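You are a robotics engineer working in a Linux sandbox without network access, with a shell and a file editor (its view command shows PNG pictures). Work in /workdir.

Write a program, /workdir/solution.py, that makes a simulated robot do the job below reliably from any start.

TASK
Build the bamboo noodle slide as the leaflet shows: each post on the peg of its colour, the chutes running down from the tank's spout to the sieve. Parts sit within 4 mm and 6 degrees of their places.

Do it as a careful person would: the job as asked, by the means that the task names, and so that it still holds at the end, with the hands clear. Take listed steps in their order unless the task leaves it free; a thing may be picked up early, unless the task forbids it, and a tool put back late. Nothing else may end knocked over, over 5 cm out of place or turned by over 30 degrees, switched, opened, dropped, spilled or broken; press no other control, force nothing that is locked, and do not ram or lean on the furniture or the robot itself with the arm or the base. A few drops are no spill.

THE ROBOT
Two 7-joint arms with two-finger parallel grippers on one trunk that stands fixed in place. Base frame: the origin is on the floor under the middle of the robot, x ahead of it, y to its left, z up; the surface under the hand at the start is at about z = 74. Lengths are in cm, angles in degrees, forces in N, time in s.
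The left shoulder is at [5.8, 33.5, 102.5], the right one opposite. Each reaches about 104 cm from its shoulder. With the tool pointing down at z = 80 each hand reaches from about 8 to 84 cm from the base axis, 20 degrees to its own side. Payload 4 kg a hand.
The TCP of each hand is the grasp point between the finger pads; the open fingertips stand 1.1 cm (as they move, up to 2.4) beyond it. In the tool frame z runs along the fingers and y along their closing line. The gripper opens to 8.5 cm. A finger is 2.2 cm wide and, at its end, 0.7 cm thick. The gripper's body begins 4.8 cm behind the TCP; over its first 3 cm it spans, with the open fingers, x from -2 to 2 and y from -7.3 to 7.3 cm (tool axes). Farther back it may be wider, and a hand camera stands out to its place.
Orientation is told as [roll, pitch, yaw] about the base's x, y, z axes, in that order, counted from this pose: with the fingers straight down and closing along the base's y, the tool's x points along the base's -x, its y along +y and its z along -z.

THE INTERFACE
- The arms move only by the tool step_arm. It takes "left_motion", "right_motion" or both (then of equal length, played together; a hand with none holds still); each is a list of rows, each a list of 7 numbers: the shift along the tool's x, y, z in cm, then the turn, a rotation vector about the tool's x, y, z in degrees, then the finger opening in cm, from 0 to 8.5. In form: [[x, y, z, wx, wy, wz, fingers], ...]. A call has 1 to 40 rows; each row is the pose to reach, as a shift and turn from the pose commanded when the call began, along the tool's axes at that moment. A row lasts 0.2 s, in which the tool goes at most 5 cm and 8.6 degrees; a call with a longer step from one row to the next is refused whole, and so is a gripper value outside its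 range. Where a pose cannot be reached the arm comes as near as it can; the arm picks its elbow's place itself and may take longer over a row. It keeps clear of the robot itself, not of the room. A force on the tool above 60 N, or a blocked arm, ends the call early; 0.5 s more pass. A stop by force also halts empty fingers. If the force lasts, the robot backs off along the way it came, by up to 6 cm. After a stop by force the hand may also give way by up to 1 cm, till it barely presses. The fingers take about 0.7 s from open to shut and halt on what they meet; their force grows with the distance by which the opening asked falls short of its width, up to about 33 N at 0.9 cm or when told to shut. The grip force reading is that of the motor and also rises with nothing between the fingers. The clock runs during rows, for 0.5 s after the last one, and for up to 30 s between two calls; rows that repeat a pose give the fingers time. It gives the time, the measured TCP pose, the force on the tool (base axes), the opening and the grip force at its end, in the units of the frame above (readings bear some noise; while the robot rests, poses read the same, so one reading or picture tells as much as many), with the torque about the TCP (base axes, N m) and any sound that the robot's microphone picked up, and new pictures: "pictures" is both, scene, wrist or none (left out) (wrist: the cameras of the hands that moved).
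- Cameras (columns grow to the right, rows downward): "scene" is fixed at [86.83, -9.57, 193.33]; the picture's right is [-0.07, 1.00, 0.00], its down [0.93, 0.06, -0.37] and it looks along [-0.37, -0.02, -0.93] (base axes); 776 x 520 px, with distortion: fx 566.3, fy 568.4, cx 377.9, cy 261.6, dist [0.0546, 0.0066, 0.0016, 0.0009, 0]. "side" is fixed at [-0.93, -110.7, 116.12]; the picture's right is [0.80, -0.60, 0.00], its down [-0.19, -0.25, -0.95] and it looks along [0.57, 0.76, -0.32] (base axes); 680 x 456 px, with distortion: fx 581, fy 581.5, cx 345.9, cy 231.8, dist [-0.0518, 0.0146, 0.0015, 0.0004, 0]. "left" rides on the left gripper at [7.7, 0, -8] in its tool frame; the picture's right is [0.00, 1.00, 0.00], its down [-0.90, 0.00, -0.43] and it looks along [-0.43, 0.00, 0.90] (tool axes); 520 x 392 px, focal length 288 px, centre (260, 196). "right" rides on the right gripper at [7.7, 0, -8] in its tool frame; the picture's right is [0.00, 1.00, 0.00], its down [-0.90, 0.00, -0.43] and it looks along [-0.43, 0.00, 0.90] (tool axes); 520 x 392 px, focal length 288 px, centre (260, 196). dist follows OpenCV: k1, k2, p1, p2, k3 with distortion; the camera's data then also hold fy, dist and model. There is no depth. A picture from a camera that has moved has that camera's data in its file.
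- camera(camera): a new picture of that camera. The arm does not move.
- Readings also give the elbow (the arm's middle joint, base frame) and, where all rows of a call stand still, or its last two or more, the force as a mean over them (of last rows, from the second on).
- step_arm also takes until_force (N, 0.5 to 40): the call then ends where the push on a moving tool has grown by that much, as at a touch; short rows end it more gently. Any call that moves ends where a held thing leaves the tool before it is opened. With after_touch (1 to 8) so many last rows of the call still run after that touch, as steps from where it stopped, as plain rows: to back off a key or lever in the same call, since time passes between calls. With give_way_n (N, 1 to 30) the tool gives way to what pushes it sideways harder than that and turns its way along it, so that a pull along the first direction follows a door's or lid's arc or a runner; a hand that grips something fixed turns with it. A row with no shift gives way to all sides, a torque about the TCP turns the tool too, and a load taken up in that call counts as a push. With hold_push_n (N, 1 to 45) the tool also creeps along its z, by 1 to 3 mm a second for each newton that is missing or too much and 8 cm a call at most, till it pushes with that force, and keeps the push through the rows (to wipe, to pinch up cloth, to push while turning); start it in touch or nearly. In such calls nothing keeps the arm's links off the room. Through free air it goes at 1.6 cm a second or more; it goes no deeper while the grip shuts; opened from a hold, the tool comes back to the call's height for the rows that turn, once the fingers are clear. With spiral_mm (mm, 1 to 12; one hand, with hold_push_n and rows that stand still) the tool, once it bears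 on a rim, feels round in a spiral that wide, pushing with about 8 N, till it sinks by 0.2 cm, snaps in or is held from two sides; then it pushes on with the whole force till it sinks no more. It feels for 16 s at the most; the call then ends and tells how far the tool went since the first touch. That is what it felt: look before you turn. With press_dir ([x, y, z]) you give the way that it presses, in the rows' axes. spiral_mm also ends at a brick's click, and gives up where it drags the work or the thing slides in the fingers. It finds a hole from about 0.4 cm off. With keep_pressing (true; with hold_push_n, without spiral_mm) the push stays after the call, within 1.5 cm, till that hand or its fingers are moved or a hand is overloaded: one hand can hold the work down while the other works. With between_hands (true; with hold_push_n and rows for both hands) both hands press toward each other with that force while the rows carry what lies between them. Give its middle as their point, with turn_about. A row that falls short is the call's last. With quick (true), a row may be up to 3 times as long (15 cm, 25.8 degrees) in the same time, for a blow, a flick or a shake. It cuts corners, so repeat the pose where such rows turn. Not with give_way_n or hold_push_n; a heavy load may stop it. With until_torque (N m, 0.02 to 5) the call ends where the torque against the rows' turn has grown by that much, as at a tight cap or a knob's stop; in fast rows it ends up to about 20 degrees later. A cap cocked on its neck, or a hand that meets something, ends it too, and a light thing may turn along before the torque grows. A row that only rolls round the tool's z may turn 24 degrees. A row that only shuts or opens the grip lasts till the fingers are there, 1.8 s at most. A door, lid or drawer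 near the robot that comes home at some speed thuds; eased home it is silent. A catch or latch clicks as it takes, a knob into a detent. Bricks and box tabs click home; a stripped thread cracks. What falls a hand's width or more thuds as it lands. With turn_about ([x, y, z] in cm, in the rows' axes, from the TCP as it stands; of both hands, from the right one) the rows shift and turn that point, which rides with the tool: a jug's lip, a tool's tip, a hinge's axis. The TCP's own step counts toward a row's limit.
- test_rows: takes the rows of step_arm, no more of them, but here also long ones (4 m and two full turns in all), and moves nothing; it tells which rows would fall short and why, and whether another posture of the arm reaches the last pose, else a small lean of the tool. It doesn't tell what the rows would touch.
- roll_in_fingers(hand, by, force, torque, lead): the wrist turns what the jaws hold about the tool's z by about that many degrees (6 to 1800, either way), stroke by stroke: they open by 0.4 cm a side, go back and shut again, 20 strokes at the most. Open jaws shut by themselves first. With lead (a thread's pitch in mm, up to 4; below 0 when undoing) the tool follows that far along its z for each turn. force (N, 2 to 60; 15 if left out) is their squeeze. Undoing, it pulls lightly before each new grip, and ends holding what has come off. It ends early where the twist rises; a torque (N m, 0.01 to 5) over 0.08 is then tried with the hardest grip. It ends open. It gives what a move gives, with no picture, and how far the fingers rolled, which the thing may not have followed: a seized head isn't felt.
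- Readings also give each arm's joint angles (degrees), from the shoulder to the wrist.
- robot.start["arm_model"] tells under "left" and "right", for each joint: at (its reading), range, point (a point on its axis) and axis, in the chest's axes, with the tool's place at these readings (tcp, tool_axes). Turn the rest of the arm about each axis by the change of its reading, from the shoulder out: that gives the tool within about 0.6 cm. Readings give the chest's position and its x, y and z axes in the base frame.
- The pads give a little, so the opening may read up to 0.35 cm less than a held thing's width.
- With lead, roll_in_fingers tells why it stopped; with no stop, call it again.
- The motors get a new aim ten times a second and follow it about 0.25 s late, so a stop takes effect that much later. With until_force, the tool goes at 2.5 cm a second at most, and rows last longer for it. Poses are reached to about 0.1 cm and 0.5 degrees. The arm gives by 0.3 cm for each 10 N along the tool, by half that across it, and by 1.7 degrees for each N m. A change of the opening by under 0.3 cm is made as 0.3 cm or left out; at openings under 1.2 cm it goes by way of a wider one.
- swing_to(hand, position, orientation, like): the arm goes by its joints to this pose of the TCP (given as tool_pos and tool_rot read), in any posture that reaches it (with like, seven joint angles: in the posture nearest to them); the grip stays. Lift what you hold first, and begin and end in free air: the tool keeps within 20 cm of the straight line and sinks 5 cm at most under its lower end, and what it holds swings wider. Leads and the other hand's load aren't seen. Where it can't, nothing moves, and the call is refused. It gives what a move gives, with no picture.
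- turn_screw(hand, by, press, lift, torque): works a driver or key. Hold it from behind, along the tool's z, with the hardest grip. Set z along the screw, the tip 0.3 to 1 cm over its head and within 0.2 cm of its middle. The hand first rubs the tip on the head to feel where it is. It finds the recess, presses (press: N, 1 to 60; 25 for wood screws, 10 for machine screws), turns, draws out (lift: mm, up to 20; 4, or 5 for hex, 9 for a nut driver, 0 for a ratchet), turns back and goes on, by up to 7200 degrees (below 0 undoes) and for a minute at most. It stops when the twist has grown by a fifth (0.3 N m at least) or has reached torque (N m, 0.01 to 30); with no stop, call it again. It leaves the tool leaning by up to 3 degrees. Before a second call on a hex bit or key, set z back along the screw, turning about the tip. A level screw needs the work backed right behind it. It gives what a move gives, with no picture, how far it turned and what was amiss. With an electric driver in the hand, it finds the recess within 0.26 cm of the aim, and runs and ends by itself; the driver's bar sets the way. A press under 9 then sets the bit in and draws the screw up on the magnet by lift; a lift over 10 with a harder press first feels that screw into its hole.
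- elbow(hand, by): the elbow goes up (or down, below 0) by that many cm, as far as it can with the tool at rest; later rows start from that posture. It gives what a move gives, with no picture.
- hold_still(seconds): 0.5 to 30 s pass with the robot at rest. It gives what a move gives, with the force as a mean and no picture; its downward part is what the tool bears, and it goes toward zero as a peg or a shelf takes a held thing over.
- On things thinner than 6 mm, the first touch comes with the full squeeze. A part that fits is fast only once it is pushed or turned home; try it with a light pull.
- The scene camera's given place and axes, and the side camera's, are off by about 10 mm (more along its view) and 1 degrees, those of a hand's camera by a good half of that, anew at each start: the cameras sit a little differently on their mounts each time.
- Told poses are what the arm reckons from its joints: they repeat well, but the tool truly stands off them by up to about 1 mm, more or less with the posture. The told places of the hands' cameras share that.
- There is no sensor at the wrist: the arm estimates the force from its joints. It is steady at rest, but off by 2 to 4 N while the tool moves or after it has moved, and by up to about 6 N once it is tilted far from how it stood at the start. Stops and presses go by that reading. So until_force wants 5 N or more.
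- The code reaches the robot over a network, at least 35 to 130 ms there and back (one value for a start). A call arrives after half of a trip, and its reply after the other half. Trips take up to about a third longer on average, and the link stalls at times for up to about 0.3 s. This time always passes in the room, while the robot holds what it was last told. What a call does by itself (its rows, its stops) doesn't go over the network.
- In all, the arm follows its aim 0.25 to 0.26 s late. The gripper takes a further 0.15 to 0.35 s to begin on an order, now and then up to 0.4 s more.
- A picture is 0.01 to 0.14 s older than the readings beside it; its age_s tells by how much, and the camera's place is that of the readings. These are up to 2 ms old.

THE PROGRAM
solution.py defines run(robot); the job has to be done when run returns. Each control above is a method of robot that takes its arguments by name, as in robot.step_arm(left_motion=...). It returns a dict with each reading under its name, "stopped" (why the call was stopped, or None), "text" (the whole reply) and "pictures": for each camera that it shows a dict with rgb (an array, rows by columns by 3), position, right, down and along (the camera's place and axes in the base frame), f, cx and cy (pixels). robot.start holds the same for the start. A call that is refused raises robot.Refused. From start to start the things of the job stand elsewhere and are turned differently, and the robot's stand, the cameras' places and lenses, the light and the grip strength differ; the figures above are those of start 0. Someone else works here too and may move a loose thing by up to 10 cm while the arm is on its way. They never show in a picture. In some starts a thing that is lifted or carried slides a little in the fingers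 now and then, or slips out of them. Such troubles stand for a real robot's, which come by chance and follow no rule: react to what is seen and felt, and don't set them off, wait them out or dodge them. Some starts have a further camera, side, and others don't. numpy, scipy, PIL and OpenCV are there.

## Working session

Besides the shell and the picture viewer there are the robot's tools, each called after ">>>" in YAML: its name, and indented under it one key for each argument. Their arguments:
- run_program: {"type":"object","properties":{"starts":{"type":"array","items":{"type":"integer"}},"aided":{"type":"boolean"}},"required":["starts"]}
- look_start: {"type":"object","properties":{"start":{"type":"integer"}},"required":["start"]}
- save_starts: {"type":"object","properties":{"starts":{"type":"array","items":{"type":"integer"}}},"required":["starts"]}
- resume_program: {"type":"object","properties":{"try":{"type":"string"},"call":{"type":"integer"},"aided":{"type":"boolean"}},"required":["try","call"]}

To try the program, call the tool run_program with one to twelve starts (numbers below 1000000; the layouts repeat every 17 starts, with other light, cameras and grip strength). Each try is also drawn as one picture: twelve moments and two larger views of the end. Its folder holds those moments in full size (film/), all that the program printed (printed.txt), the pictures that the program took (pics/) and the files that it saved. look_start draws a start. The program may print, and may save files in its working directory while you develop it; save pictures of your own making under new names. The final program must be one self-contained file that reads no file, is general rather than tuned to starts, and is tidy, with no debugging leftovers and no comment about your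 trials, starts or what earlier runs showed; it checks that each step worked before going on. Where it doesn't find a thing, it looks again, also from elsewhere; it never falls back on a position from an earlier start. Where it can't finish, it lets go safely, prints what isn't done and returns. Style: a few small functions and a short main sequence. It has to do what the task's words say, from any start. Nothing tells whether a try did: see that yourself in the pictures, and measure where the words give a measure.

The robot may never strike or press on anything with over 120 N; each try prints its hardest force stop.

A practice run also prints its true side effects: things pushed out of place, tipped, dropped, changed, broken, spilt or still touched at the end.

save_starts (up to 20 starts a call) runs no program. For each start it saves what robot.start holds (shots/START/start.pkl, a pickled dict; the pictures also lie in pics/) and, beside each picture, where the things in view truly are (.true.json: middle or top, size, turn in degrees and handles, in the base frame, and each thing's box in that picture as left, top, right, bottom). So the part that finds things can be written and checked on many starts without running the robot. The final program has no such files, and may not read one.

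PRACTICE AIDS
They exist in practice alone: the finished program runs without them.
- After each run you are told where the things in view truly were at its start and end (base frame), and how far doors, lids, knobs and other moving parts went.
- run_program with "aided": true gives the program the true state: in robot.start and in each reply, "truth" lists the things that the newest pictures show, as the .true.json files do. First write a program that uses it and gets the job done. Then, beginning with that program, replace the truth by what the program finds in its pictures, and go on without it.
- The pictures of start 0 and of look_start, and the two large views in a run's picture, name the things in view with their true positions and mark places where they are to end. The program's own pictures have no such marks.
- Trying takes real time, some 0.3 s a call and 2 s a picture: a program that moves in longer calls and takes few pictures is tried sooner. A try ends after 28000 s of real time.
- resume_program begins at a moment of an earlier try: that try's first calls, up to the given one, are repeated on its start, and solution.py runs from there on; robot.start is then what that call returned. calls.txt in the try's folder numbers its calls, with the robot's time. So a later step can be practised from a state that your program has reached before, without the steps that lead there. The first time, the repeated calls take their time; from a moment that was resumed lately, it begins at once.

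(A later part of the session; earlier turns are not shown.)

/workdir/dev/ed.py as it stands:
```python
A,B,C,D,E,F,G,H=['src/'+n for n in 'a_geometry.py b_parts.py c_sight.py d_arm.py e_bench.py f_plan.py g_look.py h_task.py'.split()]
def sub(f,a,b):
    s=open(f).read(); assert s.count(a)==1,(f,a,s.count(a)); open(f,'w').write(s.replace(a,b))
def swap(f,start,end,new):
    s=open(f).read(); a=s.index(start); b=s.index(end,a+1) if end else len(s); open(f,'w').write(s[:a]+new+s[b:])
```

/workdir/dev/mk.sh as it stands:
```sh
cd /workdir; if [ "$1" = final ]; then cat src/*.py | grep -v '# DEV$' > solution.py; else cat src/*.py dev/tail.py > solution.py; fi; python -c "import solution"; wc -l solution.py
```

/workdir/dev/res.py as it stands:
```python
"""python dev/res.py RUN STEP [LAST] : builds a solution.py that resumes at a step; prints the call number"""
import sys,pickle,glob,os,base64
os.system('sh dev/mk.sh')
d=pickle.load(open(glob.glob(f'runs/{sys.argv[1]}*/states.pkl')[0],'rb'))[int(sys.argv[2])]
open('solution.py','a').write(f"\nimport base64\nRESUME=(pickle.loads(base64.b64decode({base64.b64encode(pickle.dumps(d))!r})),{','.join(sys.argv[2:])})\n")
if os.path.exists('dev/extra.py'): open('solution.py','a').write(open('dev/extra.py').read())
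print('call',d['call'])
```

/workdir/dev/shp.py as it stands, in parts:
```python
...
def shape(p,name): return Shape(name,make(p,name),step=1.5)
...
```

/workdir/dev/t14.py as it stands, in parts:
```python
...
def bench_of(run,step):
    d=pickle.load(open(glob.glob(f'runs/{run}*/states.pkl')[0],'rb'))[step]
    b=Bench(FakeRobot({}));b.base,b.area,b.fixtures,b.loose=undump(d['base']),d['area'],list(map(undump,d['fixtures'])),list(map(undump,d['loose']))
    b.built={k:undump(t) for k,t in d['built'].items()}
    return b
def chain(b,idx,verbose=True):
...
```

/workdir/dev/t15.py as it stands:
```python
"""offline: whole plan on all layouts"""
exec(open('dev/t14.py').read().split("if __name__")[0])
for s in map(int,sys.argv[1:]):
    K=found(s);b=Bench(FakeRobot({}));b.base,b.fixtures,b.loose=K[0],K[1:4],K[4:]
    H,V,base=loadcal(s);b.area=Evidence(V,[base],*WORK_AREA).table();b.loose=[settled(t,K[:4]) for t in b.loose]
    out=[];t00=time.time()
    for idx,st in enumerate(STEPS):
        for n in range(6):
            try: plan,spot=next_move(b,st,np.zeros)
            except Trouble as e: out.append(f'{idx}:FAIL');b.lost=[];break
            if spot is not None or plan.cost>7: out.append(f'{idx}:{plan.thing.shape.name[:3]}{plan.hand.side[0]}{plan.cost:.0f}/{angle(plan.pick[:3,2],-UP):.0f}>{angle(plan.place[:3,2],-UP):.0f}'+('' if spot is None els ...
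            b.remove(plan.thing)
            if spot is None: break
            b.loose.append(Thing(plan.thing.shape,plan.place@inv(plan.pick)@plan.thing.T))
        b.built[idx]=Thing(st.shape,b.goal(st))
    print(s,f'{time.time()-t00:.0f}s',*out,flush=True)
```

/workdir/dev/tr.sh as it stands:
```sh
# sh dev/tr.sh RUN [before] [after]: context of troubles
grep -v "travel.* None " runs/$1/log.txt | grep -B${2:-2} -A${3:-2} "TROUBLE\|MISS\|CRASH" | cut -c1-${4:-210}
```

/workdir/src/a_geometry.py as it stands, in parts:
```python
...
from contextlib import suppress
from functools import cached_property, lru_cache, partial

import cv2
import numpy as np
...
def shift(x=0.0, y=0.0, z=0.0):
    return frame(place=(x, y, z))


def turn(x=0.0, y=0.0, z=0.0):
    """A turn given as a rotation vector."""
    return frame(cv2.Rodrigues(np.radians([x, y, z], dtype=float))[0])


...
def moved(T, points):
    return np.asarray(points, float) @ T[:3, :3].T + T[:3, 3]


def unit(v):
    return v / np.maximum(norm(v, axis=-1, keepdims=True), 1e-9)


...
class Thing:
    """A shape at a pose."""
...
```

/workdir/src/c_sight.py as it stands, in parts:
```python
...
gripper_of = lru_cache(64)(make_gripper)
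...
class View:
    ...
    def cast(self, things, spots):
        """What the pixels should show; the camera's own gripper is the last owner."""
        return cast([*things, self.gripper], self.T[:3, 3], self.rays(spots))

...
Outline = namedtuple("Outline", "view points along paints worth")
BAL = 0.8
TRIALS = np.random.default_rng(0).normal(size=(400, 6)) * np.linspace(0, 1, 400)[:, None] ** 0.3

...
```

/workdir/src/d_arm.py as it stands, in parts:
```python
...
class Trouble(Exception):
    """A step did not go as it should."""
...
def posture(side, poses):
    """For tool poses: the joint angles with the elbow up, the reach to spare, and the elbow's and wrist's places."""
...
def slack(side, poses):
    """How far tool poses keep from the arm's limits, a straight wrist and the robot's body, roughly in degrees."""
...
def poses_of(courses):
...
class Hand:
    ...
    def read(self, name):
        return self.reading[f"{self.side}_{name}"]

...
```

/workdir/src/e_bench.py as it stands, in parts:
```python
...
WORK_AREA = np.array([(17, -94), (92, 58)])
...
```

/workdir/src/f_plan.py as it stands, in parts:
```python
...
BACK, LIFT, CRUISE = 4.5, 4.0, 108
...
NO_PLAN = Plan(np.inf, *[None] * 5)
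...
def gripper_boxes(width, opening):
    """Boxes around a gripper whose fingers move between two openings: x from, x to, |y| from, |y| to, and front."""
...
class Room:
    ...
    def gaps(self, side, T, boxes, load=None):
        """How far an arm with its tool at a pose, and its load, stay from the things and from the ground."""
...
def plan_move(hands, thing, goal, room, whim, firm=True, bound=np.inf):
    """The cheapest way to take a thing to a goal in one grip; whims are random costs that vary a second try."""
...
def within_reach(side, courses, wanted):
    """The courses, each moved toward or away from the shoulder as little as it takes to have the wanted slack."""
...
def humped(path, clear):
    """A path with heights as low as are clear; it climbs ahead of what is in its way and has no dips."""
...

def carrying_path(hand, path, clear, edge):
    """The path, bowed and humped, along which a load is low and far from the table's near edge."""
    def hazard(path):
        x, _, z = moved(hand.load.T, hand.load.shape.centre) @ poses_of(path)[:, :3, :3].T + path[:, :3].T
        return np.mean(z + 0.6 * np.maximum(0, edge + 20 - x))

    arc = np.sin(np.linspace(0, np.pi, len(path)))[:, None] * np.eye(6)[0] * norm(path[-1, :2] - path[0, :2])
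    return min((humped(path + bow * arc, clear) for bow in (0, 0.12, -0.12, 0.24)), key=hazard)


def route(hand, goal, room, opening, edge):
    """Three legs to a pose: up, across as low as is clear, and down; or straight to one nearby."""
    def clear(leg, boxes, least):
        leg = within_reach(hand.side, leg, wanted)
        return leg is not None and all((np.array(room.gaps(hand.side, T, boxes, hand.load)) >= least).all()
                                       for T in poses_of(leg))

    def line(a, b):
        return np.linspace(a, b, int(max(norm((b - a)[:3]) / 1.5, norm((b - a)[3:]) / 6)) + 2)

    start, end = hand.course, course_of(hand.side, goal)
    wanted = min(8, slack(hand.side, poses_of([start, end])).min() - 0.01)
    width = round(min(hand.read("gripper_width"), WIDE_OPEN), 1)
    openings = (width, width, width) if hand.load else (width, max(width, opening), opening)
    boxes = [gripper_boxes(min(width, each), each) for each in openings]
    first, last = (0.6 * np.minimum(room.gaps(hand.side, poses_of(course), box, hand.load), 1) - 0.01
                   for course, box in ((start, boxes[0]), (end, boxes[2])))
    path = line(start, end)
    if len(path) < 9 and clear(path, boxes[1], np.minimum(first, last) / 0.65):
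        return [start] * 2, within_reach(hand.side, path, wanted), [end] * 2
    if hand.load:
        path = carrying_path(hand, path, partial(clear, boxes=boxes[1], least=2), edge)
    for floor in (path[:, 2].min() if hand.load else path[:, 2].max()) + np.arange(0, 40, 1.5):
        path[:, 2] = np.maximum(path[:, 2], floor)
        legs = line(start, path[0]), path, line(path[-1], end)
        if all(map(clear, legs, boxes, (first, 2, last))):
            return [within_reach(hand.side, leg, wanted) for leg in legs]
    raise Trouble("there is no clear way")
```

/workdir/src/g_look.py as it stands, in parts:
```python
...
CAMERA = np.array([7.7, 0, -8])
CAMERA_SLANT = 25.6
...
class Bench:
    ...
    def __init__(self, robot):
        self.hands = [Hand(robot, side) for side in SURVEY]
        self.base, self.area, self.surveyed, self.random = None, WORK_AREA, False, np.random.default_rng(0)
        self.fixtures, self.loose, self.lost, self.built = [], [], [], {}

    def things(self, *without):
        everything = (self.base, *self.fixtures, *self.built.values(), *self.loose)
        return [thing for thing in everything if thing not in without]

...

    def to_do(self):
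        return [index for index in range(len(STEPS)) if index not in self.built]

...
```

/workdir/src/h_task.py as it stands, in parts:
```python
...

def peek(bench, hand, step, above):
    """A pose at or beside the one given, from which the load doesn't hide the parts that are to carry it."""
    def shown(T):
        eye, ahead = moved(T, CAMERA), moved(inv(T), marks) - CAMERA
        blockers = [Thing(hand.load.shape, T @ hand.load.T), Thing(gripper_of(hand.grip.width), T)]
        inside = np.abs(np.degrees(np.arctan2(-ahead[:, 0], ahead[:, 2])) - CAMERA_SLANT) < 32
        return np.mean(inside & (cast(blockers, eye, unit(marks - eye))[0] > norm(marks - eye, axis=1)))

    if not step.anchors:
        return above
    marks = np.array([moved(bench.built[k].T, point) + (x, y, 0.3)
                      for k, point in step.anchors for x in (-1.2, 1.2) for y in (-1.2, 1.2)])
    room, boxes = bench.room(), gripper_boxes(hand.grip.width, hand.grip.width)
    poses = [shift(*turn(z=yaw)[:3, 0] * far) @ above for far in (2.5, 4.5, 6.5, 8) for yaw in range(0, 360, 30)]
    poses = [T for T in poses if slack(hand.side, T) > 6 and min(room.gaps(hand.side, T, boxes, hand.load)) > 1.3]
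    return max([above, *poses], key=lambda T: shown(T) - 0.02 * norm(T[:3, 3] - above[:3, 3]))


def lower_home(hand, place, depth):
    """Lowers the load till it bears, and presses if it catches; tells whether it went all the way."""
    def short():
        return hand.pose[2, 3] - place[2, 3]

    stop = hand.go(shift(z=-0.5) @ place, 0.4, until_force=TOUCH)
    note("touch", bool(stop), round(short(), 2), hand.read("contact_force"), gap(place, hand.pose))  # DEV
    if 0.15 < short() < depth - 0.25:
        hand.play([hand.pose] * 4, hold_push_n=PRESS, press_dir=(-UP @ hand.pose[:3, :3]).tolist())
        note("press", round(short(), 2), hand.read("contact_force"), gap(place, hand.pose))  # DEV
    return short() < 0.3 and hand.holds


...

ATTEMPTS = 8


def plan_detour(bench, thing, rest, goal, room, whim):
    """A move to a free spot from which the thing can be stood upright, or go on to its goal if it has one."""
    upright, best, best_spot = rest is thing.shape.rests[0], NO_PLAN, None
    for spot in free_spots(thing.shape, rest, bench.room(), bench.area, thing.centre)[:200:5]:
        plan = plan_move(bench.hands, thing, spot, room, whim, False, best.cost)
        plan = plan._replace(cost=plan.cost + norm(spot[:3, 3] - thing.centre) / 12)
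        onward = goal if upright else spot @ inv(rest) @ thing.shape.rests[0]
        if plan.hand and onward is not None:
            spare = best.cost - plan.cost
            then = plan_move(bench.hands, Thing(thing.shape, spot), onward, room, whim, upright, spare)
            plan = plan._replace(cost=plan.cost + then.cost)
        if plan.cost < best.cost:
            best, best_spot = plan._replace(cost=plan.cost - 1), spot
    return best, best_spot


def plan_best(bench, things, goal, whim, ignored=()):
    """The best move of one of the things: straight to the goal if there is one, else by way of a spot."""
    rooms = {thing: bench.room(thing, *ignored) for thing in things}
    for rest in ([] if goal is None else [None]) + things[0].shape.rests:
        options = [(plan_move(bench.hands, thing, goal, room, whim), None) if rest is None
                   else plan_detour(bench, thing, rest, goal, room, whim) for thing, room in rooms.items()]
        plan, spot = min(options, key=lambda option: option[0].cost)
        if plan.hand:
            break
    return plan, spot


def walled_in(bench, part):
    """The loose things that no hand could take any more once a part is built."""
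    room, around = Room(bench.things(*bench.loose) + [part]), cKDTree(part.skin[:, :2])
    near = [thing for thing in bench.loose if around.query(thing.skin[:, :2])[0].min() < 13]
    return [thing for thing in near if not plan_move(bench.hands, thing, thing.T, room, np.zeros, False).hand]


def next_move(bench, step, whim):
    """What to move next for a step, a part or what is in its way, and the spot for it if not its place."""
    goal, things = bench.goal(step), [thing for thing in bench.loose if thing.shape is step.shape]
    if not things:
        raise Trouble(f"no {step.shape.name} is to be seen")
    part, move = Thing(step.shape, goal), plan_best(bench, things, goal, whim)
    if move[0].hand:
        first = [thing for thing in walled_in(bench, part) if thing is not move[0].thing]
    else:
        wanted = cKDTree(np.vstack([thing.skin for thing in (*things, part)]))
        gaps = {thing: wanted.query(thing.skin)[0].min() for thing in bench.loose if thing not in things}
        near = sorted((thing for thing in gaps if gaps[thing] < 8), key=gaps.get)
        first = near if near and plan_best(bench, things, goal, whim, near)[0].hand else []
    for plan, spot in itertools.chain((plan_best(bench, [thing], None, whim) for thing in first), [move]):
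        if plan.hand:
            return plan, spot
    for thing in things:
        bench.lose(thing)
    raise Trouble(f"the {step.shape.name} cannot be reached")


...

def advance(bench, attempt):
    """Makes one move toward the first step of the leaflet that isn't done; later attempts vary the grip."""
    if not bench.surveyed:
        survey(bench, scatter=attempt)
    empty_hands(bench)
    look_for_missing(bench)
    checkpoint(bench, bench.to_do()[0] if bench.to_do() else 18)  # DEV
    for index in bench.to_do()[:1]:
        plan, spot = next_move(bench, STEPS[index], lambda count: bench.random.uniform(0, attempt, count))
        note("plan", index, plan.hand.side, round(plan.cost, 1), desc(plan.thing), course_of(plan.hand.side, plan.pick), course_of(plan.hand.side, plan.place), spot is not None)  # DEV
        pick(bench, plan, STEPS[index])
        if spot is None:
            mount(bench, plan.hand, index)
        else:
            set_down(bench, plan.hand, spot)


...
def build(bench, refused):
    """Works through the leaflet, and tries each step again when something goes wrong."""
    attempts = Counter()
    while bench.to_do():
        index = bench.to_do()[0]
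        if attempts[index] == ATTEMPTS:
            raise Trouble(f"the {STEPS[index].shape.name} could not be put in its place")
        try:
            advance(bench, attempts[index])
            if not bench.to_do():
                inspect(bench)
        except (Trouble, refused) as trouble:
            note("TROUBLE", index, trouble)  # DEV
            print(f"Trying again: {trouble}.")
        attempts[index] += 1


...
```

View /workdir/v/a.png

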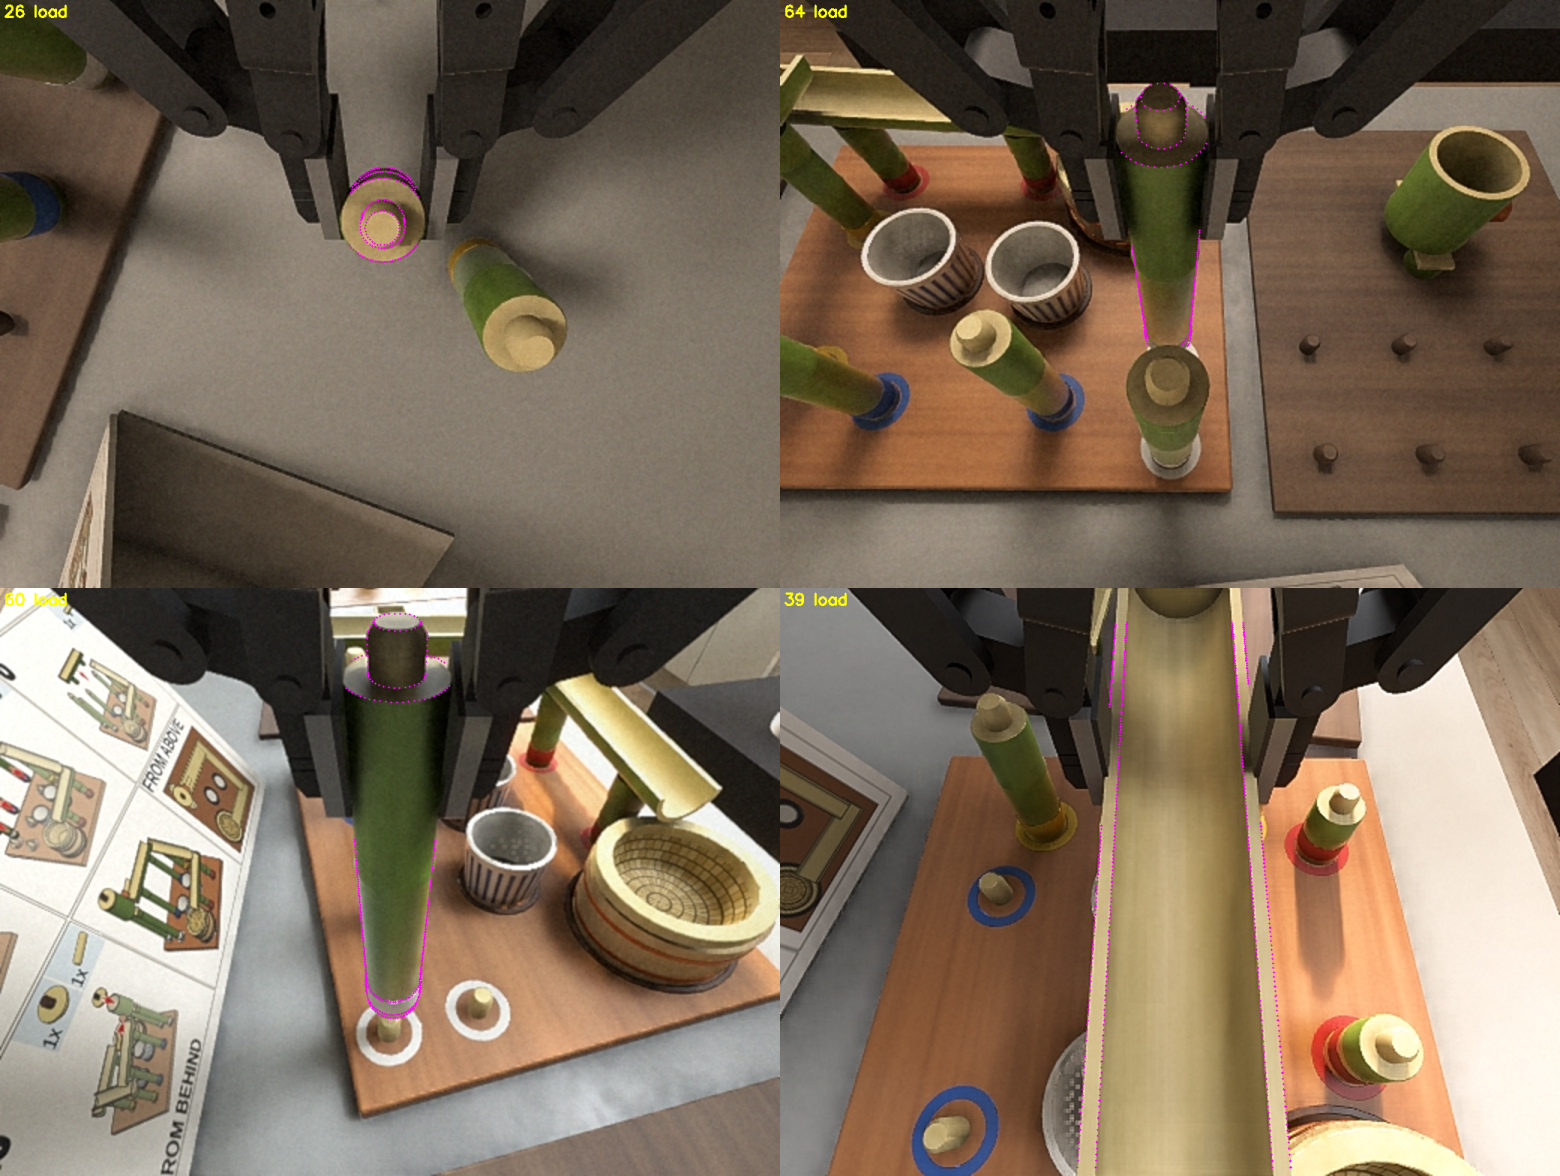

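```bash
cd /workdir; cat > /tmp/e5.py <<'EOF'
exec(open('dev/ed.py').read())
sub(C,'BAL = 0.8\n','');sub(C,'** BAL','** 0.8')
swap(H,'def peek','def lower_home','''def peek(bench, hand, step, above):
    """A pose at or beside the one given that shows both the load's foot and the parts that are to carry it."""
    def open_to(T, points, blockers):
        eye, ahead = moved(T, CAMERA), moved(inv(T), points) - CAMERA
        inside = np.abs(np.degrees(np.arctan2(-ahead[:, 0], ahead[:, 2])) - CAMERA_SLANT) < 32
        return np.mean(inside & (cast(blockers, eye, unit(points - eye))[0] > norm(points - eye, axis=1)))

    def worth(T):
        load, gripper = Thing(hand.load.shape, T @ hand.load.T), Thing(gripper_of(hand.grip.width), T)
        shown = open_to(T, load.T[:3, 3] + square, bench.built.values()) / 2
        shown += sum(open_to(T, mark + square, [load, gripper]) / len(marks) for mark in marks)
        return shown - 0.02 * norm(T[:3, 3] - above[:3, 3])

    square = np.array([(x, y, 0.3) for x in (-1.2, 1.2) for y in (-1.2, 1.2)])
    marks = [moved(bench.built[k].T, point) for k, point in step.anchors]
    room, boxes = bench.room(), gripper_boxes(hand.grip.width, hand.grip.width)
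    poses = [shift(*turn(z=yaw)[:3, 0] * far) @ above for far in (2.5, 4.5, 6.5, 8) for yaw in range(0, 360, 30)]
    poses = [T for T in poses if slack(hand.side, T) > 6 and min(room.gaps(hand.side, T, boxes, hand.load)) > 1.3]
    return max([above, *poses], key=worth)


''')
swap(H,'def plan_best','def walled_in','''def plan_best(bench, things, goal, whim, ignored=()):
    """The best move of one of the things: straight to the goal, if any, or to a spot if that is much easier."""
    rooms, best = {thing: bench.room(thing, *ignored) for thing in things}, (np.inf, NO_PLAN, None)
    for rest, extra in zip([None, *things[0].shape.rests], itertools.chain([0, 9], itertools.repeat(30))):
        for thing, room in rooms.items() if extra < best[0] else ():
            if rest is not None:
                plan, spot = plan_detour(bench, thing, rest, goal, room, whim)
                best = min(best, (plan.cost + extra, plan, spot), key=itemgetter(0))
            elif goal is not None:
                plan = plan_move(bench.hands, thing, goal, room, whim)
                best = min(best, (plan.cost + 4 * max(bench.setbacks - 2, 0), plan, None), key=itemgetter(0))
    return best[1:]


''')
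sub(A,'from functools import cached_property, lru_cache, partial\n','from functools import cached_property, lru_cache, partial\nfrom operator import itemgetter\n')
sub(G,'''self.base, self.area, self.surveyed, self.random = None, WORK_AREA, False, np.random.default_rng(0)
''','''self.base, self.area, self.surveyed = None, WORK_AREA, False
        self.setbacks, self.random = 0, np.random.default_rng(0)
''')
sub(G,'''    def to_do(self):''','''    def whims(self, count):
        """Random costs that vary the choice of grip after setbacks."""
        return self.random.uniform(0, 1.5 * self.setbacks, count)

    def to_do(self):''')
s=open(H).read()
s=s.replace('def plan_detour(bench, thing, rest, goal, room, whim):','def plan_detour(bench, thing, rest, goal, room):').replace('plan_detour(bench, thing, rest, goal, room, whim)','plan_detour(bench, thing, rest, goal, room)')
s=s.replace('room, whim,','room, bench.whims,').replace('goal, room, whim)','goal, room, bench.whims)').replace('goal, whim, ','goal, ').replace('goal, whim)','goal)').replace('None, whim)','None)').replace('step, whim)','step)')
open(H,'w').write(s)
sub(H,'''def advance(bench, attempt):
    """Makes one move toward the first step of the leaflet that isn't done; later attempts vary the grip."""''','''def advance(bench):
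    """Makes one move toward the first step of the leaflet that isn't done."""''')
sub(H,'scatter=attempt','scatter=bench.setbacks')
sub(H,'STEPS[index], lambda count: bench.random.uniform(0, attempt, count))','STEPS[index])')
sub(H,'''            advance(bench, attempts[index])
''','''            advance(bench)
            bench.setbacks = 0
''')
sub(H,'''            print(f"Trying again: {trouble}.")
''','''            print(f"Trying again: {trouble}.")
            bench.setbacks += 1
''')
sub(H,'ATTEMPTS = 8','ATTEMPTS = 12')
EOF
python /tmp/e5.py; sed -i 's/,np.zeros)$/)/' dev/t14.py dev/t15.py; grep -n "whim" src/h_task.py | cut -c1-150; cat > /tmp/t.py <<'EOF'
exec(open('dev/t14.py').read().split("if __name__")[0])
b=bench_of('017_start9',17);print(chain(b,17))
b=bench_of('017_start9',17)
goal=poses_of([29.18,-19.2,76.82,12.25,-8.65,55.24])@shift(z=-BACK);room=b.room()
for z in range(0,36,3):
    T=shift(z=z)@goal;print(z,slack('left',T).round(1),np.round(room.gaps('left',T,gripper_boxes(3,3)),1),posture('left',T[None])[0].round())
EOF
python /tmp/t.py; tail -22 runs/017_start9/log.txt | grep travel | cut -c1-150
```

```text
213:        plan = plan_move(bench.hands, thing, spot, room, bench.whims, False, best.cost)
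218:            then = plan_move(bench.hands, Thing(thing.shape, spot), onward, room, bench.whims, upright, spare)
234:                plan = plan_move(bench.hands, thing, goal, room, bench.whims)
2s left 7.3 spout        [ 30.2 -17.7  74.6] yaw -35 tilt 90 [ 29.18 -19.2   76.82  12.25  -8.65  55.24] [ 43.8    4.5   77.62   0.    15.   180.  ] 1.2
0s right 0.0 spout        [42.   4.5 75.4] yaw 154 tilt 90 [ 43.2    4.5   77.44  -0.     0.   180.  ] [ 55.16 -18.58  96.09  -0.    -0.    90.11] 1.2
['spol7/15>15(2s)', 'spor0/0>0(0s)']
0 11.6 [2.6 4.6] [[73. 56.  0. 62. 12. 72. 46.]]
3 11.6 [3.  7.6] [[73. 54.  0. 60. 12. 75. 47.]]
6 11.6 [ 3.  10.6] [[73. 52.  0. 58. 12. 79. 48.]]
9 11.6 [ 3.  13.6] [[73. 51.  0. 56. 12. 83. 49.]]
12 11.6 [ 3.  16.6] [[73. 50.  0. 53. 12. 87. 50.]]
15 11.6 [ 3.  19.6] [[73. 49.  0. 49. 12. 92. 51.]]
18 11.6 [ 3.  22.6] [[73. 48.  0. 44. 12. 97. 52.]]
21 11.6 [ 3.  25.6] [[ 73.  48.   0.  39.  12. 102.  53.]]
24 8.9 [ 3.  28.6] [[ 73.  49.   0.  32.  12. 108.  54.]]
27 1.4 [ 3.  31.6] [[ 73.  51.   0.  22.  13. 116.  56.]]
30 -11.3 [ 3.  34.6] [[ 73.  57.   0.   3.  15. 128.  60.]]
33 -13.3 [ 3.  37.6] [[ 73.  55.   0.   3.  15. 130.  60.]]
[338 816s] travel right [ 55.14 -11.81 103.67] None [ 0.01  0.03 -0.02 -0.36  0.19  0.15] [ 19.4  31.9  -6.9  65.    3.6  82.9 -25.8]
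[343 826s] travel right [ 42. -62. 108.] None [ 0.21 -0.01 -0.12  0.4  -0.1   0.1 ] [-33.8  20.3   7.8  75.   -2.4  84.7  41.2]
```

```bash
cd /workdir; cat > /tmp/e6.py <<'EOF'
exec(open('dev/ed.py').read())
swap(F,'''    if hand.load:
        path = carrying_path''',None,'''    level = [] if hand.load else [np.c_[path[:, :2], np.full(len(path), path[:, 2].max()), path[:, 3:]]]
    for path in itertools.chain(level, bowed_paths(hand, path, partial(clear, boxes=boxes[1], least=2), edge)):
        for floor in path[:, 2].min() + np.arange(0, 30, 1.5):
            path[:, 2] = np.maximum(path[:, 2], floor)
            legs = line(start, path[0]), path, line(path[-1], end)
            if all(map(clear, legs, boxes, (first, 2, last))):
                return [within_reach(hand.side, leg, wanted) for leg in legs]
    raise Trouble("there is no clear way")
''')
swap(F,'def carrying_path','def route','''def bowed_paths(hand, path, clear, edge):
    """A path bowed this way and that, and humped; first where a load is low and far from the table's near edge."""
    def hazard(path):
        x, _, z = moved_by_each(poses_of(path), hand.load.centre if hand.load else np.zeros(3)).T
        return np.mean(z + 0.6 * np.maximum(0, edge + 20 - x))

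    arc = np.sin(np.linspace(0, np.pi, len(path)))[:, None] * np.eye(6)[0] * norm(path[-1, :2] - path[0, :2])
    yield from sorted((humped(path + bow * arc, clear) for bow in (0, 0.12, -0.12, 0.24)), key=hazard)


''')
sub(F,'''        x, _, z = moved_by_each(poses_of(path), hand.load.centre if hand.load else np.zeros(3)).T
''','''        x, _, z, _ = (poses_of(path) @ [*(hand.load.centre if hand.load else (0, 0, 0)), 1]).T
''')
sub(F,'"""Three legs to a pose: up, across as low as is clear, and down; or straight to one nearby."""','"""Three legs to a pose: up, across (level if the hand is empty) and down; or straight to one nearby."""')
EOF
python /tmp/e6.py; python dev/res.py 017_start9 17
```

```text
1847 solution.py
call 342
```

>>> resume_program:
  try: "017_start9"
  call: 342
  aided: true

```text
start 9: the program ran to its end; ended at 913 s after 37 calls; force stops 0; side effects: none; picture: runs/018_start9/film.png
truly, at the start (base frame, cm): noodle slide base middle [47.0, -24.0, 75.7], turned -90.0 degrees; red-banded bamboo post middle [50.9, -2.4, 77.3], turned -90.0 degrees; red-banded bamboo post middle [56.0, 2.6, 77.3], turned -59.0 degrees; yellow-banded bamboo post middle [50.9, 3.8, 79.2], turned -90.0 degrees; yellow-banded bamboo post middle [63.5, -17.2, 78.4], turned 164.0 degrees; blue-banded bamboo post middle [50.9, 10.0, 81.1], turned -90.0 degrees; blue-banded bamboo post middle [57.7, 10.0, 81.1], turned -90.0 degrees; white-banded bamboo post middle [50.8, 16.2, 82.8], turned -90.0 degrees; white-banded bamboo post middle [57.6, 16.2, 82.8], turned -90.0 degrees; bamboo chute middle [46.0, -56.2, 77.2], turned 99.0 degrees; bamboo chute middle [52.7, -55.1, 77.2], turned 99.0 degrees; bamboo chute middle [59.4,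 -54.1, 77.2], turned -81.0 degrees; bamboo water tank middle [42.3, 13.9, 78.8], turned -90.0 degrees; cane spout middle [30.2, -17.7, 74.6], turned -125.0 degrees; tank lid middle [33.3, -2.0, 76.1], turned -38.0 degrees; striped dipping cup middle [43.5, -1.5, 77.1], turned -106.0 degrees
truly, at the end (base frame, cm): noodle slide base middle [47.0, -24.0, 75.7], turned -90.0 degrees; red-banded bamboo post middle [37.9, -33.2, 78.1], turned -45.0 degrees; red-banded bamboo post middle [37.9, -22.2, 78.1], turned -104.0 degrees; yellow-banded bamboo post middle [42.4, -34.6, 80.0], turned -136.0 degrees; yellow-banded bamboo post middle [53.4, -34.5, 80.0], turned 169.0 degrees; blue-banded bamboo post middle [55.2, -19.0, 81.9], turned -90.0 degrees; blue-banded bamboo post middle [55.2, -30.0, 81.9], turned 75.0 degrees; white-banded bamboo post middle [52.6, -11.8, 83.6], turned -90.0 degrees; white-banded bamboo post middle [57.8, -11.8, 83.6], turned -90.0 degrees; bamboo chute middle [37.9, -27.7, 82.0], turned 90.0 degrees; bamboo chute middle [55.2, -24.5, 89.6], turned -90.0 degrees; bamboo chute middle [47.9, -34.6, 85.8], turned -180.0 degrees; bamboo water tank middle [55.2, -12.6, 94.6], turned -90.0 degrees; cane spout middle [55.2, -17.3, 93.9], turned 90.0 degrees; tank lid middle [55.2, -11.8, 99.2], turned -37.0 degrees; striped dipping cup middle [46.7, -28.1, 77.9], turned -96.0 degrees
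The slide is built.
```

```bash
cd /workdir; sh dev/mk.sh
```

```text
1847 solution.py
```

>>> run_program:
  starts: [10,11,12,13]
  aided: true

```text
start 10: the program ran to its end; ended at 669 s after 274 calls; force stops 0; side effects: none; picture: runs/019_start10/film.png
truly, at the start (base frame, cm): noodle slide base middle [43.9, -25.4, 75.7], turned 2.0 degrees; red-banded bamboo post middle [44.1, -2.9, 77.3], turned -66.0 degrees; red-banded bamboo post middle [54.8, 0.1, 77.3], turned -53.0 degrees; yellow-banded bamboo post middle [46.0, 4.2, 79.2], turned -90.0 degrees; yellow-banded bamboo post middle [50.6, -0.6, 79.2], turned -173.0 degrees; blue-banded bamboo post middle [46.0, 10.4, 81.1], turned -90.0 degrees; blue-banded bamboo post middle [52.8, 10.4, 81.1], turned -90.0 degrees; white-banded bamboo post middle [46.0, 16.6, 82.8], turned -90.0 degrees; white-banded bamboo post middle [52.8, 16.6, 82.8], turned -90.0 degrees; bamboo chute middle [39.5, -54.1, 77.2], turned 89.0 degrees; bamboo chute middle [46.3, -54.2, 77.2], turned 89.0 degrees; bamboo chute middle [55.6, -57.6, 76.9], turned -113.0 degrees; bamboo water tank middle [60.1, 27.6, 78.0], turned 36.0 degrees; cane spout middle [32.2, 15.4, 75.4], turned -118.0 degrees; tank lid middle [56.6, -6.7, 75.8], turned -170.0 degrees; striped dipping cup middle [39.2, 8.6, 77.1], turned 99.0 degrees
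truly, at the end (base frame, cm): noodle slide base middle [43.9, -25.4, 75.7], turned 2.0 degrees; red-banded bamboo post middle [53.3, -34.3, 78.1], turned -51.0 degrees; red-banded bamboo post middle [42.3, -34.6, 78.1], turned -67.0 degrees; yellow-banded bamboo post middle [54.2, -18.7, 80.0], turned -88.0 degrees; yellow-banded bamboo post middle [54.5, -29.7, 80.0], turned -141.0 degrees; blue-banded bamboo post middle [49.7, -17.1, 81.9], turned 17.0 degrees; blue-banded bamboo post middle [38.7, -17.4, 81.9], turned -88.0 degrees; white-banded bamboo post middle [31.5, -20.2, 83.6], turned -148.0 degrees; white-banded bamboo post middle [31.4, -15.0, 83.6], turned -88.0 degrees; bamboo chute middle [54.4, -24.2, 85.8], turned -88.0 degrees; bamboo chute middle [44.1, -17.2, 89.6], turned 2.0 degrees; bamboo chute middle [47.8, -34.4, 82.0], turned -178.0 degrees; bamboo water tank middle [32.3, -17.6, 94.6], turned 1.0 degrees; cane spout middle [37.0, -17.5, 93.9], turned -179.0 degrees; tank lid middle [31.4, -17.6, 99.2], turned -169.0 degrees; striped dipping cup middle [47.9, -25.8, 77.9], turned 86.0 degrees
The slide is built.

start 11: the program ran to its end; ended at 764 s after 325 calls; force stops 0; side effects: none; picture: runs/019_start11/film.png
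truly, at the start (base frame, cm): noodle slide base middle [47.0, -24.0, 75.7], turned -90.0 degrees; red-banded bamboo post middle [48.0, -3.0, 77.3], turned -125.0 degrees; red-banded bamboo post middle [73.4, 2.2, 76.5], turned -145.0 degrees; yellow-banded bamboo post middle [51.0, 4.2, 79.2], turned -90.0 degrees; yellow-banded bamboo post middle [29.7, -19.8, 78.4], turned 52.0 degrees; blue-banded bamboo post middle [51.0, 10.4, 81.1], turned -90.0 degrees; blue-banded bamboo post middle [57.8, 10.4, 81.1], turned -90.0 degrees; white-banded bamboo post middle [51.0, 16.6, 82.8], turned -90.0 degrees; white-banded bamboo post middle [57.8, 16.6, 82.8], turned -90.0 degrees; bamboo chute middle [46.5, -53.7, 77.2], turned 92.0 degrees; bamboo chute middle [53.3, -53.5, 77.2], turned 92.0 degrees; bamboo chute middle [60.1, -53.3, 77.2], turned -88.0 degrees; bamboo water tank middle [56.9, 28.1, 78.0], turned -80.0 degrees; cane spout middle [64.8, 17.1, 74.6], turned -3.0 degrees; tank lid middle [29.7, 5.9, 75.8], turned 2.0 degrees; striped dipping cup middle [44.9, 9.6, 77.1], turned 8.0 degrees
truly, at the end (base frame, cm): noodle slide base middle [47.0, -24.0, 75.7], turned -90.0 degrees; red-banded bamboo post middle [37.9, -33.1, 78.1], turned 176.0 degrees; red-banded bamboo post middle [37.9, -22.1, 78.1], turned -177.0 degrees; yellow-banded bamboo post middle [53.4, -34.5, 80.0], turned -89.0 degrees; yellow-banded bamboo post middle [42.5, -34.5, 80.0], turned 37.0 degrees; blue-banded bamboo post middle [55.2, -19.0, 81.9], turned -90.0 degrees; blue-banded bamboo post middle [55.2, -29.9, 81.9], turned 76.0 degrees; white-banded bamboo post middle [52.6, -11.8, 83.6], turned -90.0 degrees; white-banded bamboo post middle [57.8, -11.8, 83.6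], turned -90.0 degrees; bamboo chute middle [37.9, -27.6, 82.0], turned 90.0 degrees; bamboo chute middle [55.3, -24.5, 89.6], turned -90.0 degrees; bamboo chute middle [47.9, -34.5, 85.8], turned -180.0 degrees; bamboo water tank middle [55.2, -12.6, 94.6], turned -90.0 degrees; cane spout middle [55.2, -17.4, 93.9], turned -89.0 degrees; tank lid middle [55.2, -11.9, 99.2], turned -64.0 degrees; striped dipping cup middle [47.6, -20.2, 77.9], turned -6.0 degrees
Trying again: things have moved.
Trying again: the sieve did not lift.
The slide is built.

start 12: the program ran to its end; ended at 592 s after 230 calls; force stops 0; side effects: none; picture: runs/019_start12/film.png
truly, at the start (base frame, cm): noodle slide base middle [46.2, -21.8, 75.7], turned 6.0 degrees; red-banded bamboo post middle [51.0, -2.0, 77.3], turned -90.0 degrees; red-banded bamboo post middle [47.1, 15.7, 77.3], turned 99.0 degrees; yellow-banded bamboo post middle [51.0, 4.2, 79.2], turned -90.0 degrees; yellow-banded bamboo post middle [58.3, 26.4, 78.4], turned -41.0 degrees; blue-banded bamboo post middle [51.0, 10.4, 81.1], turned -90.0 degrees; blue-banded bamboo post middle [57.8, 10.4, 81.1], turned -90.0 degrees; white-banded bamboo post middle [51.0, 16.6, 82.8], turned -90.0 degrees; white-banded bamboo post middle [57.8, 16.6, 82.8], turned -90.0 degrees; bamboo chute middle [44.9, -56.2, 77.2], turned 108.0 degrees; bamboo chute middle [51.3, -54.1, 77.2], turned 108.0 degrees; bamboo chute middle [57.8, -51.9, 77.2], turned -72.0 degrees; bamboo water tank middle [71.4, 25.5, 78.0], turned 127.0 degrees; cane spout middle [33.6, 23.0, 74.6], turned 134.0 degrees; tank lid middle [35.2, 6.7, 76.1], turned -90.0 degrees; striped dipping cup middle [43.2, 6.7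, 77.1], turned -90.0 degrees
truly, at the end (base frame, cm): noodle slide base middle [46.2, -21.8, 75.7], turned 6.0 degrees; red-banded bamboo post middle [56.2, -29.9, 78.1], turned -84.0 degrees; red-banded bamboo post middle [45.3, -31.1, 78.1], turned -91.0 degrees; yellow-banded bamboo post middle [52.8, 3.8, 76.0], turned 146.0 degrees; yellow-banded bamboo post middle [56.0, -14.4, 80.0], turned -65.0 degrees; blue-banded bamboo post middle [51.0, 10.4, 81.1], turned -90.0 degrees; blue-banded bamboo post middle [57.8, 10.4, 81.1], turned -90.0 degrees; white-banded bamboo post middle [51.0, 16.6, 82.8], turned -90.0 degrees; white-banded bamboo post middle [57.8, 16.6, 82.8], turned -90.0 degrees; bamboo chute middle [44.9, -56.2, 77.2], turned 108.0 degrees; bamboo chute middle [51.3, -54.1, 77.2], turned 108.0 degrees; bamboo chute middle [57.8, -51.9, 77.2], turned -72.0 degrees; bamboo water tank middle [71.4, 25.5, 78.0], turned 127.0 degrees; cane spout middle [33.6, 23.0, 74.6], turned 134.0 degrees; tank lid middle [35.2, 6.7, 76.1], turned -90.0 degrees; striped dipping cup middle [50.3, -21.8, 77.9], turned -90.0 degrees
Trying again: the right hand was stopped on its way.
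Trying again: the yellow post cannot be reached.
Trying again: the yellow post cannot be reached.
Trying again: the yellow post cannot be reached.
Trying again: the yellow post cannot be reached.
Trying again: the yellow post cannot be reached.
Trying again: the yellow post cannot be reached.
Trying again: the yellow post cannot be reached.
Trying again: the yellow post cannot be reached.
Trying again: the yellow post cannot be reached.
Trying again: the yellow post cannot be reached.
Trying again: the yellow post cannot be reached.
Trying again: the yellow post cannot be reached.
Stopped: the yellow post could not be put in its place.
Not in place: yellow post, chute, chute, blue post, blue post, white post, white post, chute, tank, lid, spout.

start 13: the program ran to its end; ended at 685 s after 295 calls; force stops 0; side effects: none; picture: runs/019_start13/film.png
truly, at the start (base frame, cm): noodle slide base middle [52.0, -14.0, 75.7], turned -90.0 degrees; red-banded bamboo post middle [46.5, 7.8, 77.3], turned 83.0 degrees; red-banded bamboo post middle [82.4, 20.6, 76.5], turned 164.0 degrees; yellow-banded bamboo post middle [56.0, 14.2, 79.2], turned -90.0 degrees; yellow-banded bamboo post middle [47.8, 24.1, 79.2], turned -128.0 degrees; blue-banded bamboo post middle [56.0, 20.4, 81.1], turned -90.0 degrees; blue-banded bamboo post middle [62.8, 20.4, 81.1], turned -90.0 degrees; white-banded bamboo post middle [56.0, 26.6, 82.8], turned -90.0 degrees; white-banded bamboo post middle [62.8, 26.6, 82.8], turned -90.0 degrees; bamboo chute middle [52.9, -44.9, 77.2], turned 93.0 degrees; bamboo chute middle [60.5, -53.4, 77.2], turned -87.0 degrees; bamboo chute middle [66.5, -44.1, 77.2], turned -87.0 degrees; bamboo water tank middle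 [48.3, 33.2, 78.0], turned 93.0 degrees; cane spout middle [56.8, 33.7, 74.6], turned 31.0 degrees; tank lid middle [37.5, 32.0, 75.7], turned -5.0 degrees; striped dipping cup middle [48.2, 16.7, 77.1], turned -90.0 degrees
truly, at the end (base frame, cm): noodle slide base middle [52.0, -14.0, 75.7], turned -90.0 degrees; red-banded bamboo post middle [42.9, -23.1, 78.1], turned 83.0 degrees; red-banded bamboo post middle [42.9, -12.1, 78.1], turned 89.0 degrees; yellow-banded bamboo post middle [58.4, -24.5, 80.0], turned -99.0 degrees; yellow-banded bamboo post middle [47.4, -24.5, 80.0], turned 162.0 degrees; blue-banded bamboo post middle [60.2, -20.0, 81.9], turned 134.0 degrees; blue-banded bamboo post middle [60.2, -9.0, 81.9], turned -105.0 degrees; white-banded bamboo post middle [57.6, -1.8, 83.6], turned -89.0 degrees; white-banded bamboo post middle [62.8, -1.8, 83.6], turned -74.0 degrees; bamboo chute middle [42.9, -17.6, 82.0], turned 90.0 degrees; bamboo chute middle [60.2, -14.5, 89.6], turned -90.0 degrees; bamboo chute middle [52.9, -24.4, 85.8], turned 180.0 degrees; bamboo water tank middle [60.2, -2.6, 94.6], turned -90.0 degrees; cane spout middle [60.2, -7.3, 93.9], turned -90.0 degrees; tank lid middle [60.2, -1.8, 99.2], turned -170.0 degrees; striped dipping cup middle [51.7, -18.0, 77.9], turned -60.0 degrees
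The slide is built.
```

```bash
cd /workdir; grep -c MISS runs/019_*/log.txt; tail -qn1 runs/019_*/log.txt; sh dev/tr.sh 019_start12 5 3 200 | head -16; grep "search" runs/019_start12/log.txt | tail -3 | cut -c1-150; ls runs/019_start12/pics | tail -2; python - <<'EOF'
import cv2,glob,numpy as np
f=sorted(glob.glob('runs/019_start12/pics/*.png'))[-3:]
cv2.imwrite('v/a.png',np.hstack([cv2.imread(x)[::-1,::-1] for x in f]))
EOF
```

```text
runs/019_start10/log.txt:0
runs/019_start11/log.txt:5
runs/019_start12/log.txt:5
runs/019_start13/log.txt:2
[274 669s] cpu 81.50076003
[325 764s] cpu 93.589460021
[230 592s] cpu 144.52698641
[295 685s] cpu 83.17217562500001
[103 260s] measure #22 0.49 [ 0.18  0.08  0.   -0.    0.    0.  ] red post [47.13 15.81 77.3 ] yaw -180.0 tilt 0.0 true [47.1, 15.7, 77.3] 99.0 0
[105 264s] grasp None 2.37 2.38 38.6 [ 0.03 -0.06 -0.11  0.16 -0.27 -0.32]
[108 275s] load #23 0.51 [-0.16  0.02 -0.02 -0.32 -0.05  0.4 ] 2.37 red post [ 45.06 -31.06  82.29] yaw -24.1 tilt 0.2 true [45.2, -31.1, 82.3] -106.0 0
[108 275s] site #24 0.42 [0.07 0.06 0.   0.   0.   0.3 ] base [ 46.22 -21.75  75.71] yaw 6.3 tilt 0.0 true [46.2, -21.8, 75.7] 6.0 0
[110 279s] touch True 1.87 [ 0.1 -1.2 -0.2] [ 0.02 -0.02  1.87 -0.15 -0.13 -0.33]
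[110 279s] MISS (0, 0)
[113 282s] load #25 0.51 [ 0.03 -0.03  0.03  0.01 -0.03 -0.01] 2.37 red post [ 45.29 -30.97  82.21] yaw -8.7 tilt 0.1 true [45.5, -31.0, 82.2] -91.0 0
[113 282s] site #26 0.44 [ 0.   -0.    0.    0.    0.   -0.05] base [ 46.23 -21.75  75.71] yaw 6.2 tilt 0.0 true [46.2, -21.8, 75.7] 6.0 0
[115 286s] touch True 1.83 [ 0.2 -1.8 -0.1] [-0.02  0.    1.83 -0.04  0.08  0.06]
[115 286s] MISS (0, 0)
[118 289s] load #27 0.5 [ 0.01  0.01  0.01 -0.01  0.2   0.02] 2.37 red post [ 45.3  -31.08  82.31] yaw -8.7 tilt 0.1 true [45.4, -31.1, 82.3] -91.0 0
[118 289s] site #28 0.43 [ 0.03 -0.02  0.    0.    0.   -0.02] base [ 46.27 -21.78  75.71] yaw 6.2 tilt 0.0 true [46.2, -21.8, 75.7] 6.0 0
[120 292s] touch True 1.82 [-1.5 -0.2  0.5] [0.09 0.02 1.82 0.38 0.03 0.03]
[120 292s] MISS (0.22, 0)
[123 295s] load #29 0.53 [-0.05  0.03 -0.01  0.01 -0.08 -0.03] 2.37 red post [ 45.28 -31.03  82.34] yaw -8.8 tilt 0.5 true [45.5, -31.0, 82.3] -91.0 0
[123 295s] site #30 0.42 [-0.07  0.02  0.    0.    0.    0.11] base [ 46.18 -21.76  75.71] yaw 6.3 tilt 0.0 true [46.2, -21.8, 75.7] 6.0 0
[217 542s] search 0.44 yellow post [52.72  3.91 76.12] yaw -123.4 tilt 90.2 true [52.8, 3.8, 76.0] 146.0 90
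[223 559s] search 0.44 yellow post [52.72  3.91 76.07] yaw -124.7 tilt 91.7 true [52.8, 3.8, 76.0] 146.0 90
[229 578s] search 0.46 yellow post [52.71  3.9  76.12] yaw -124.8 tilt 90.4 true [52.8, 3.8, 76.0] 146.0 90
268_left.json
268_left.png
```

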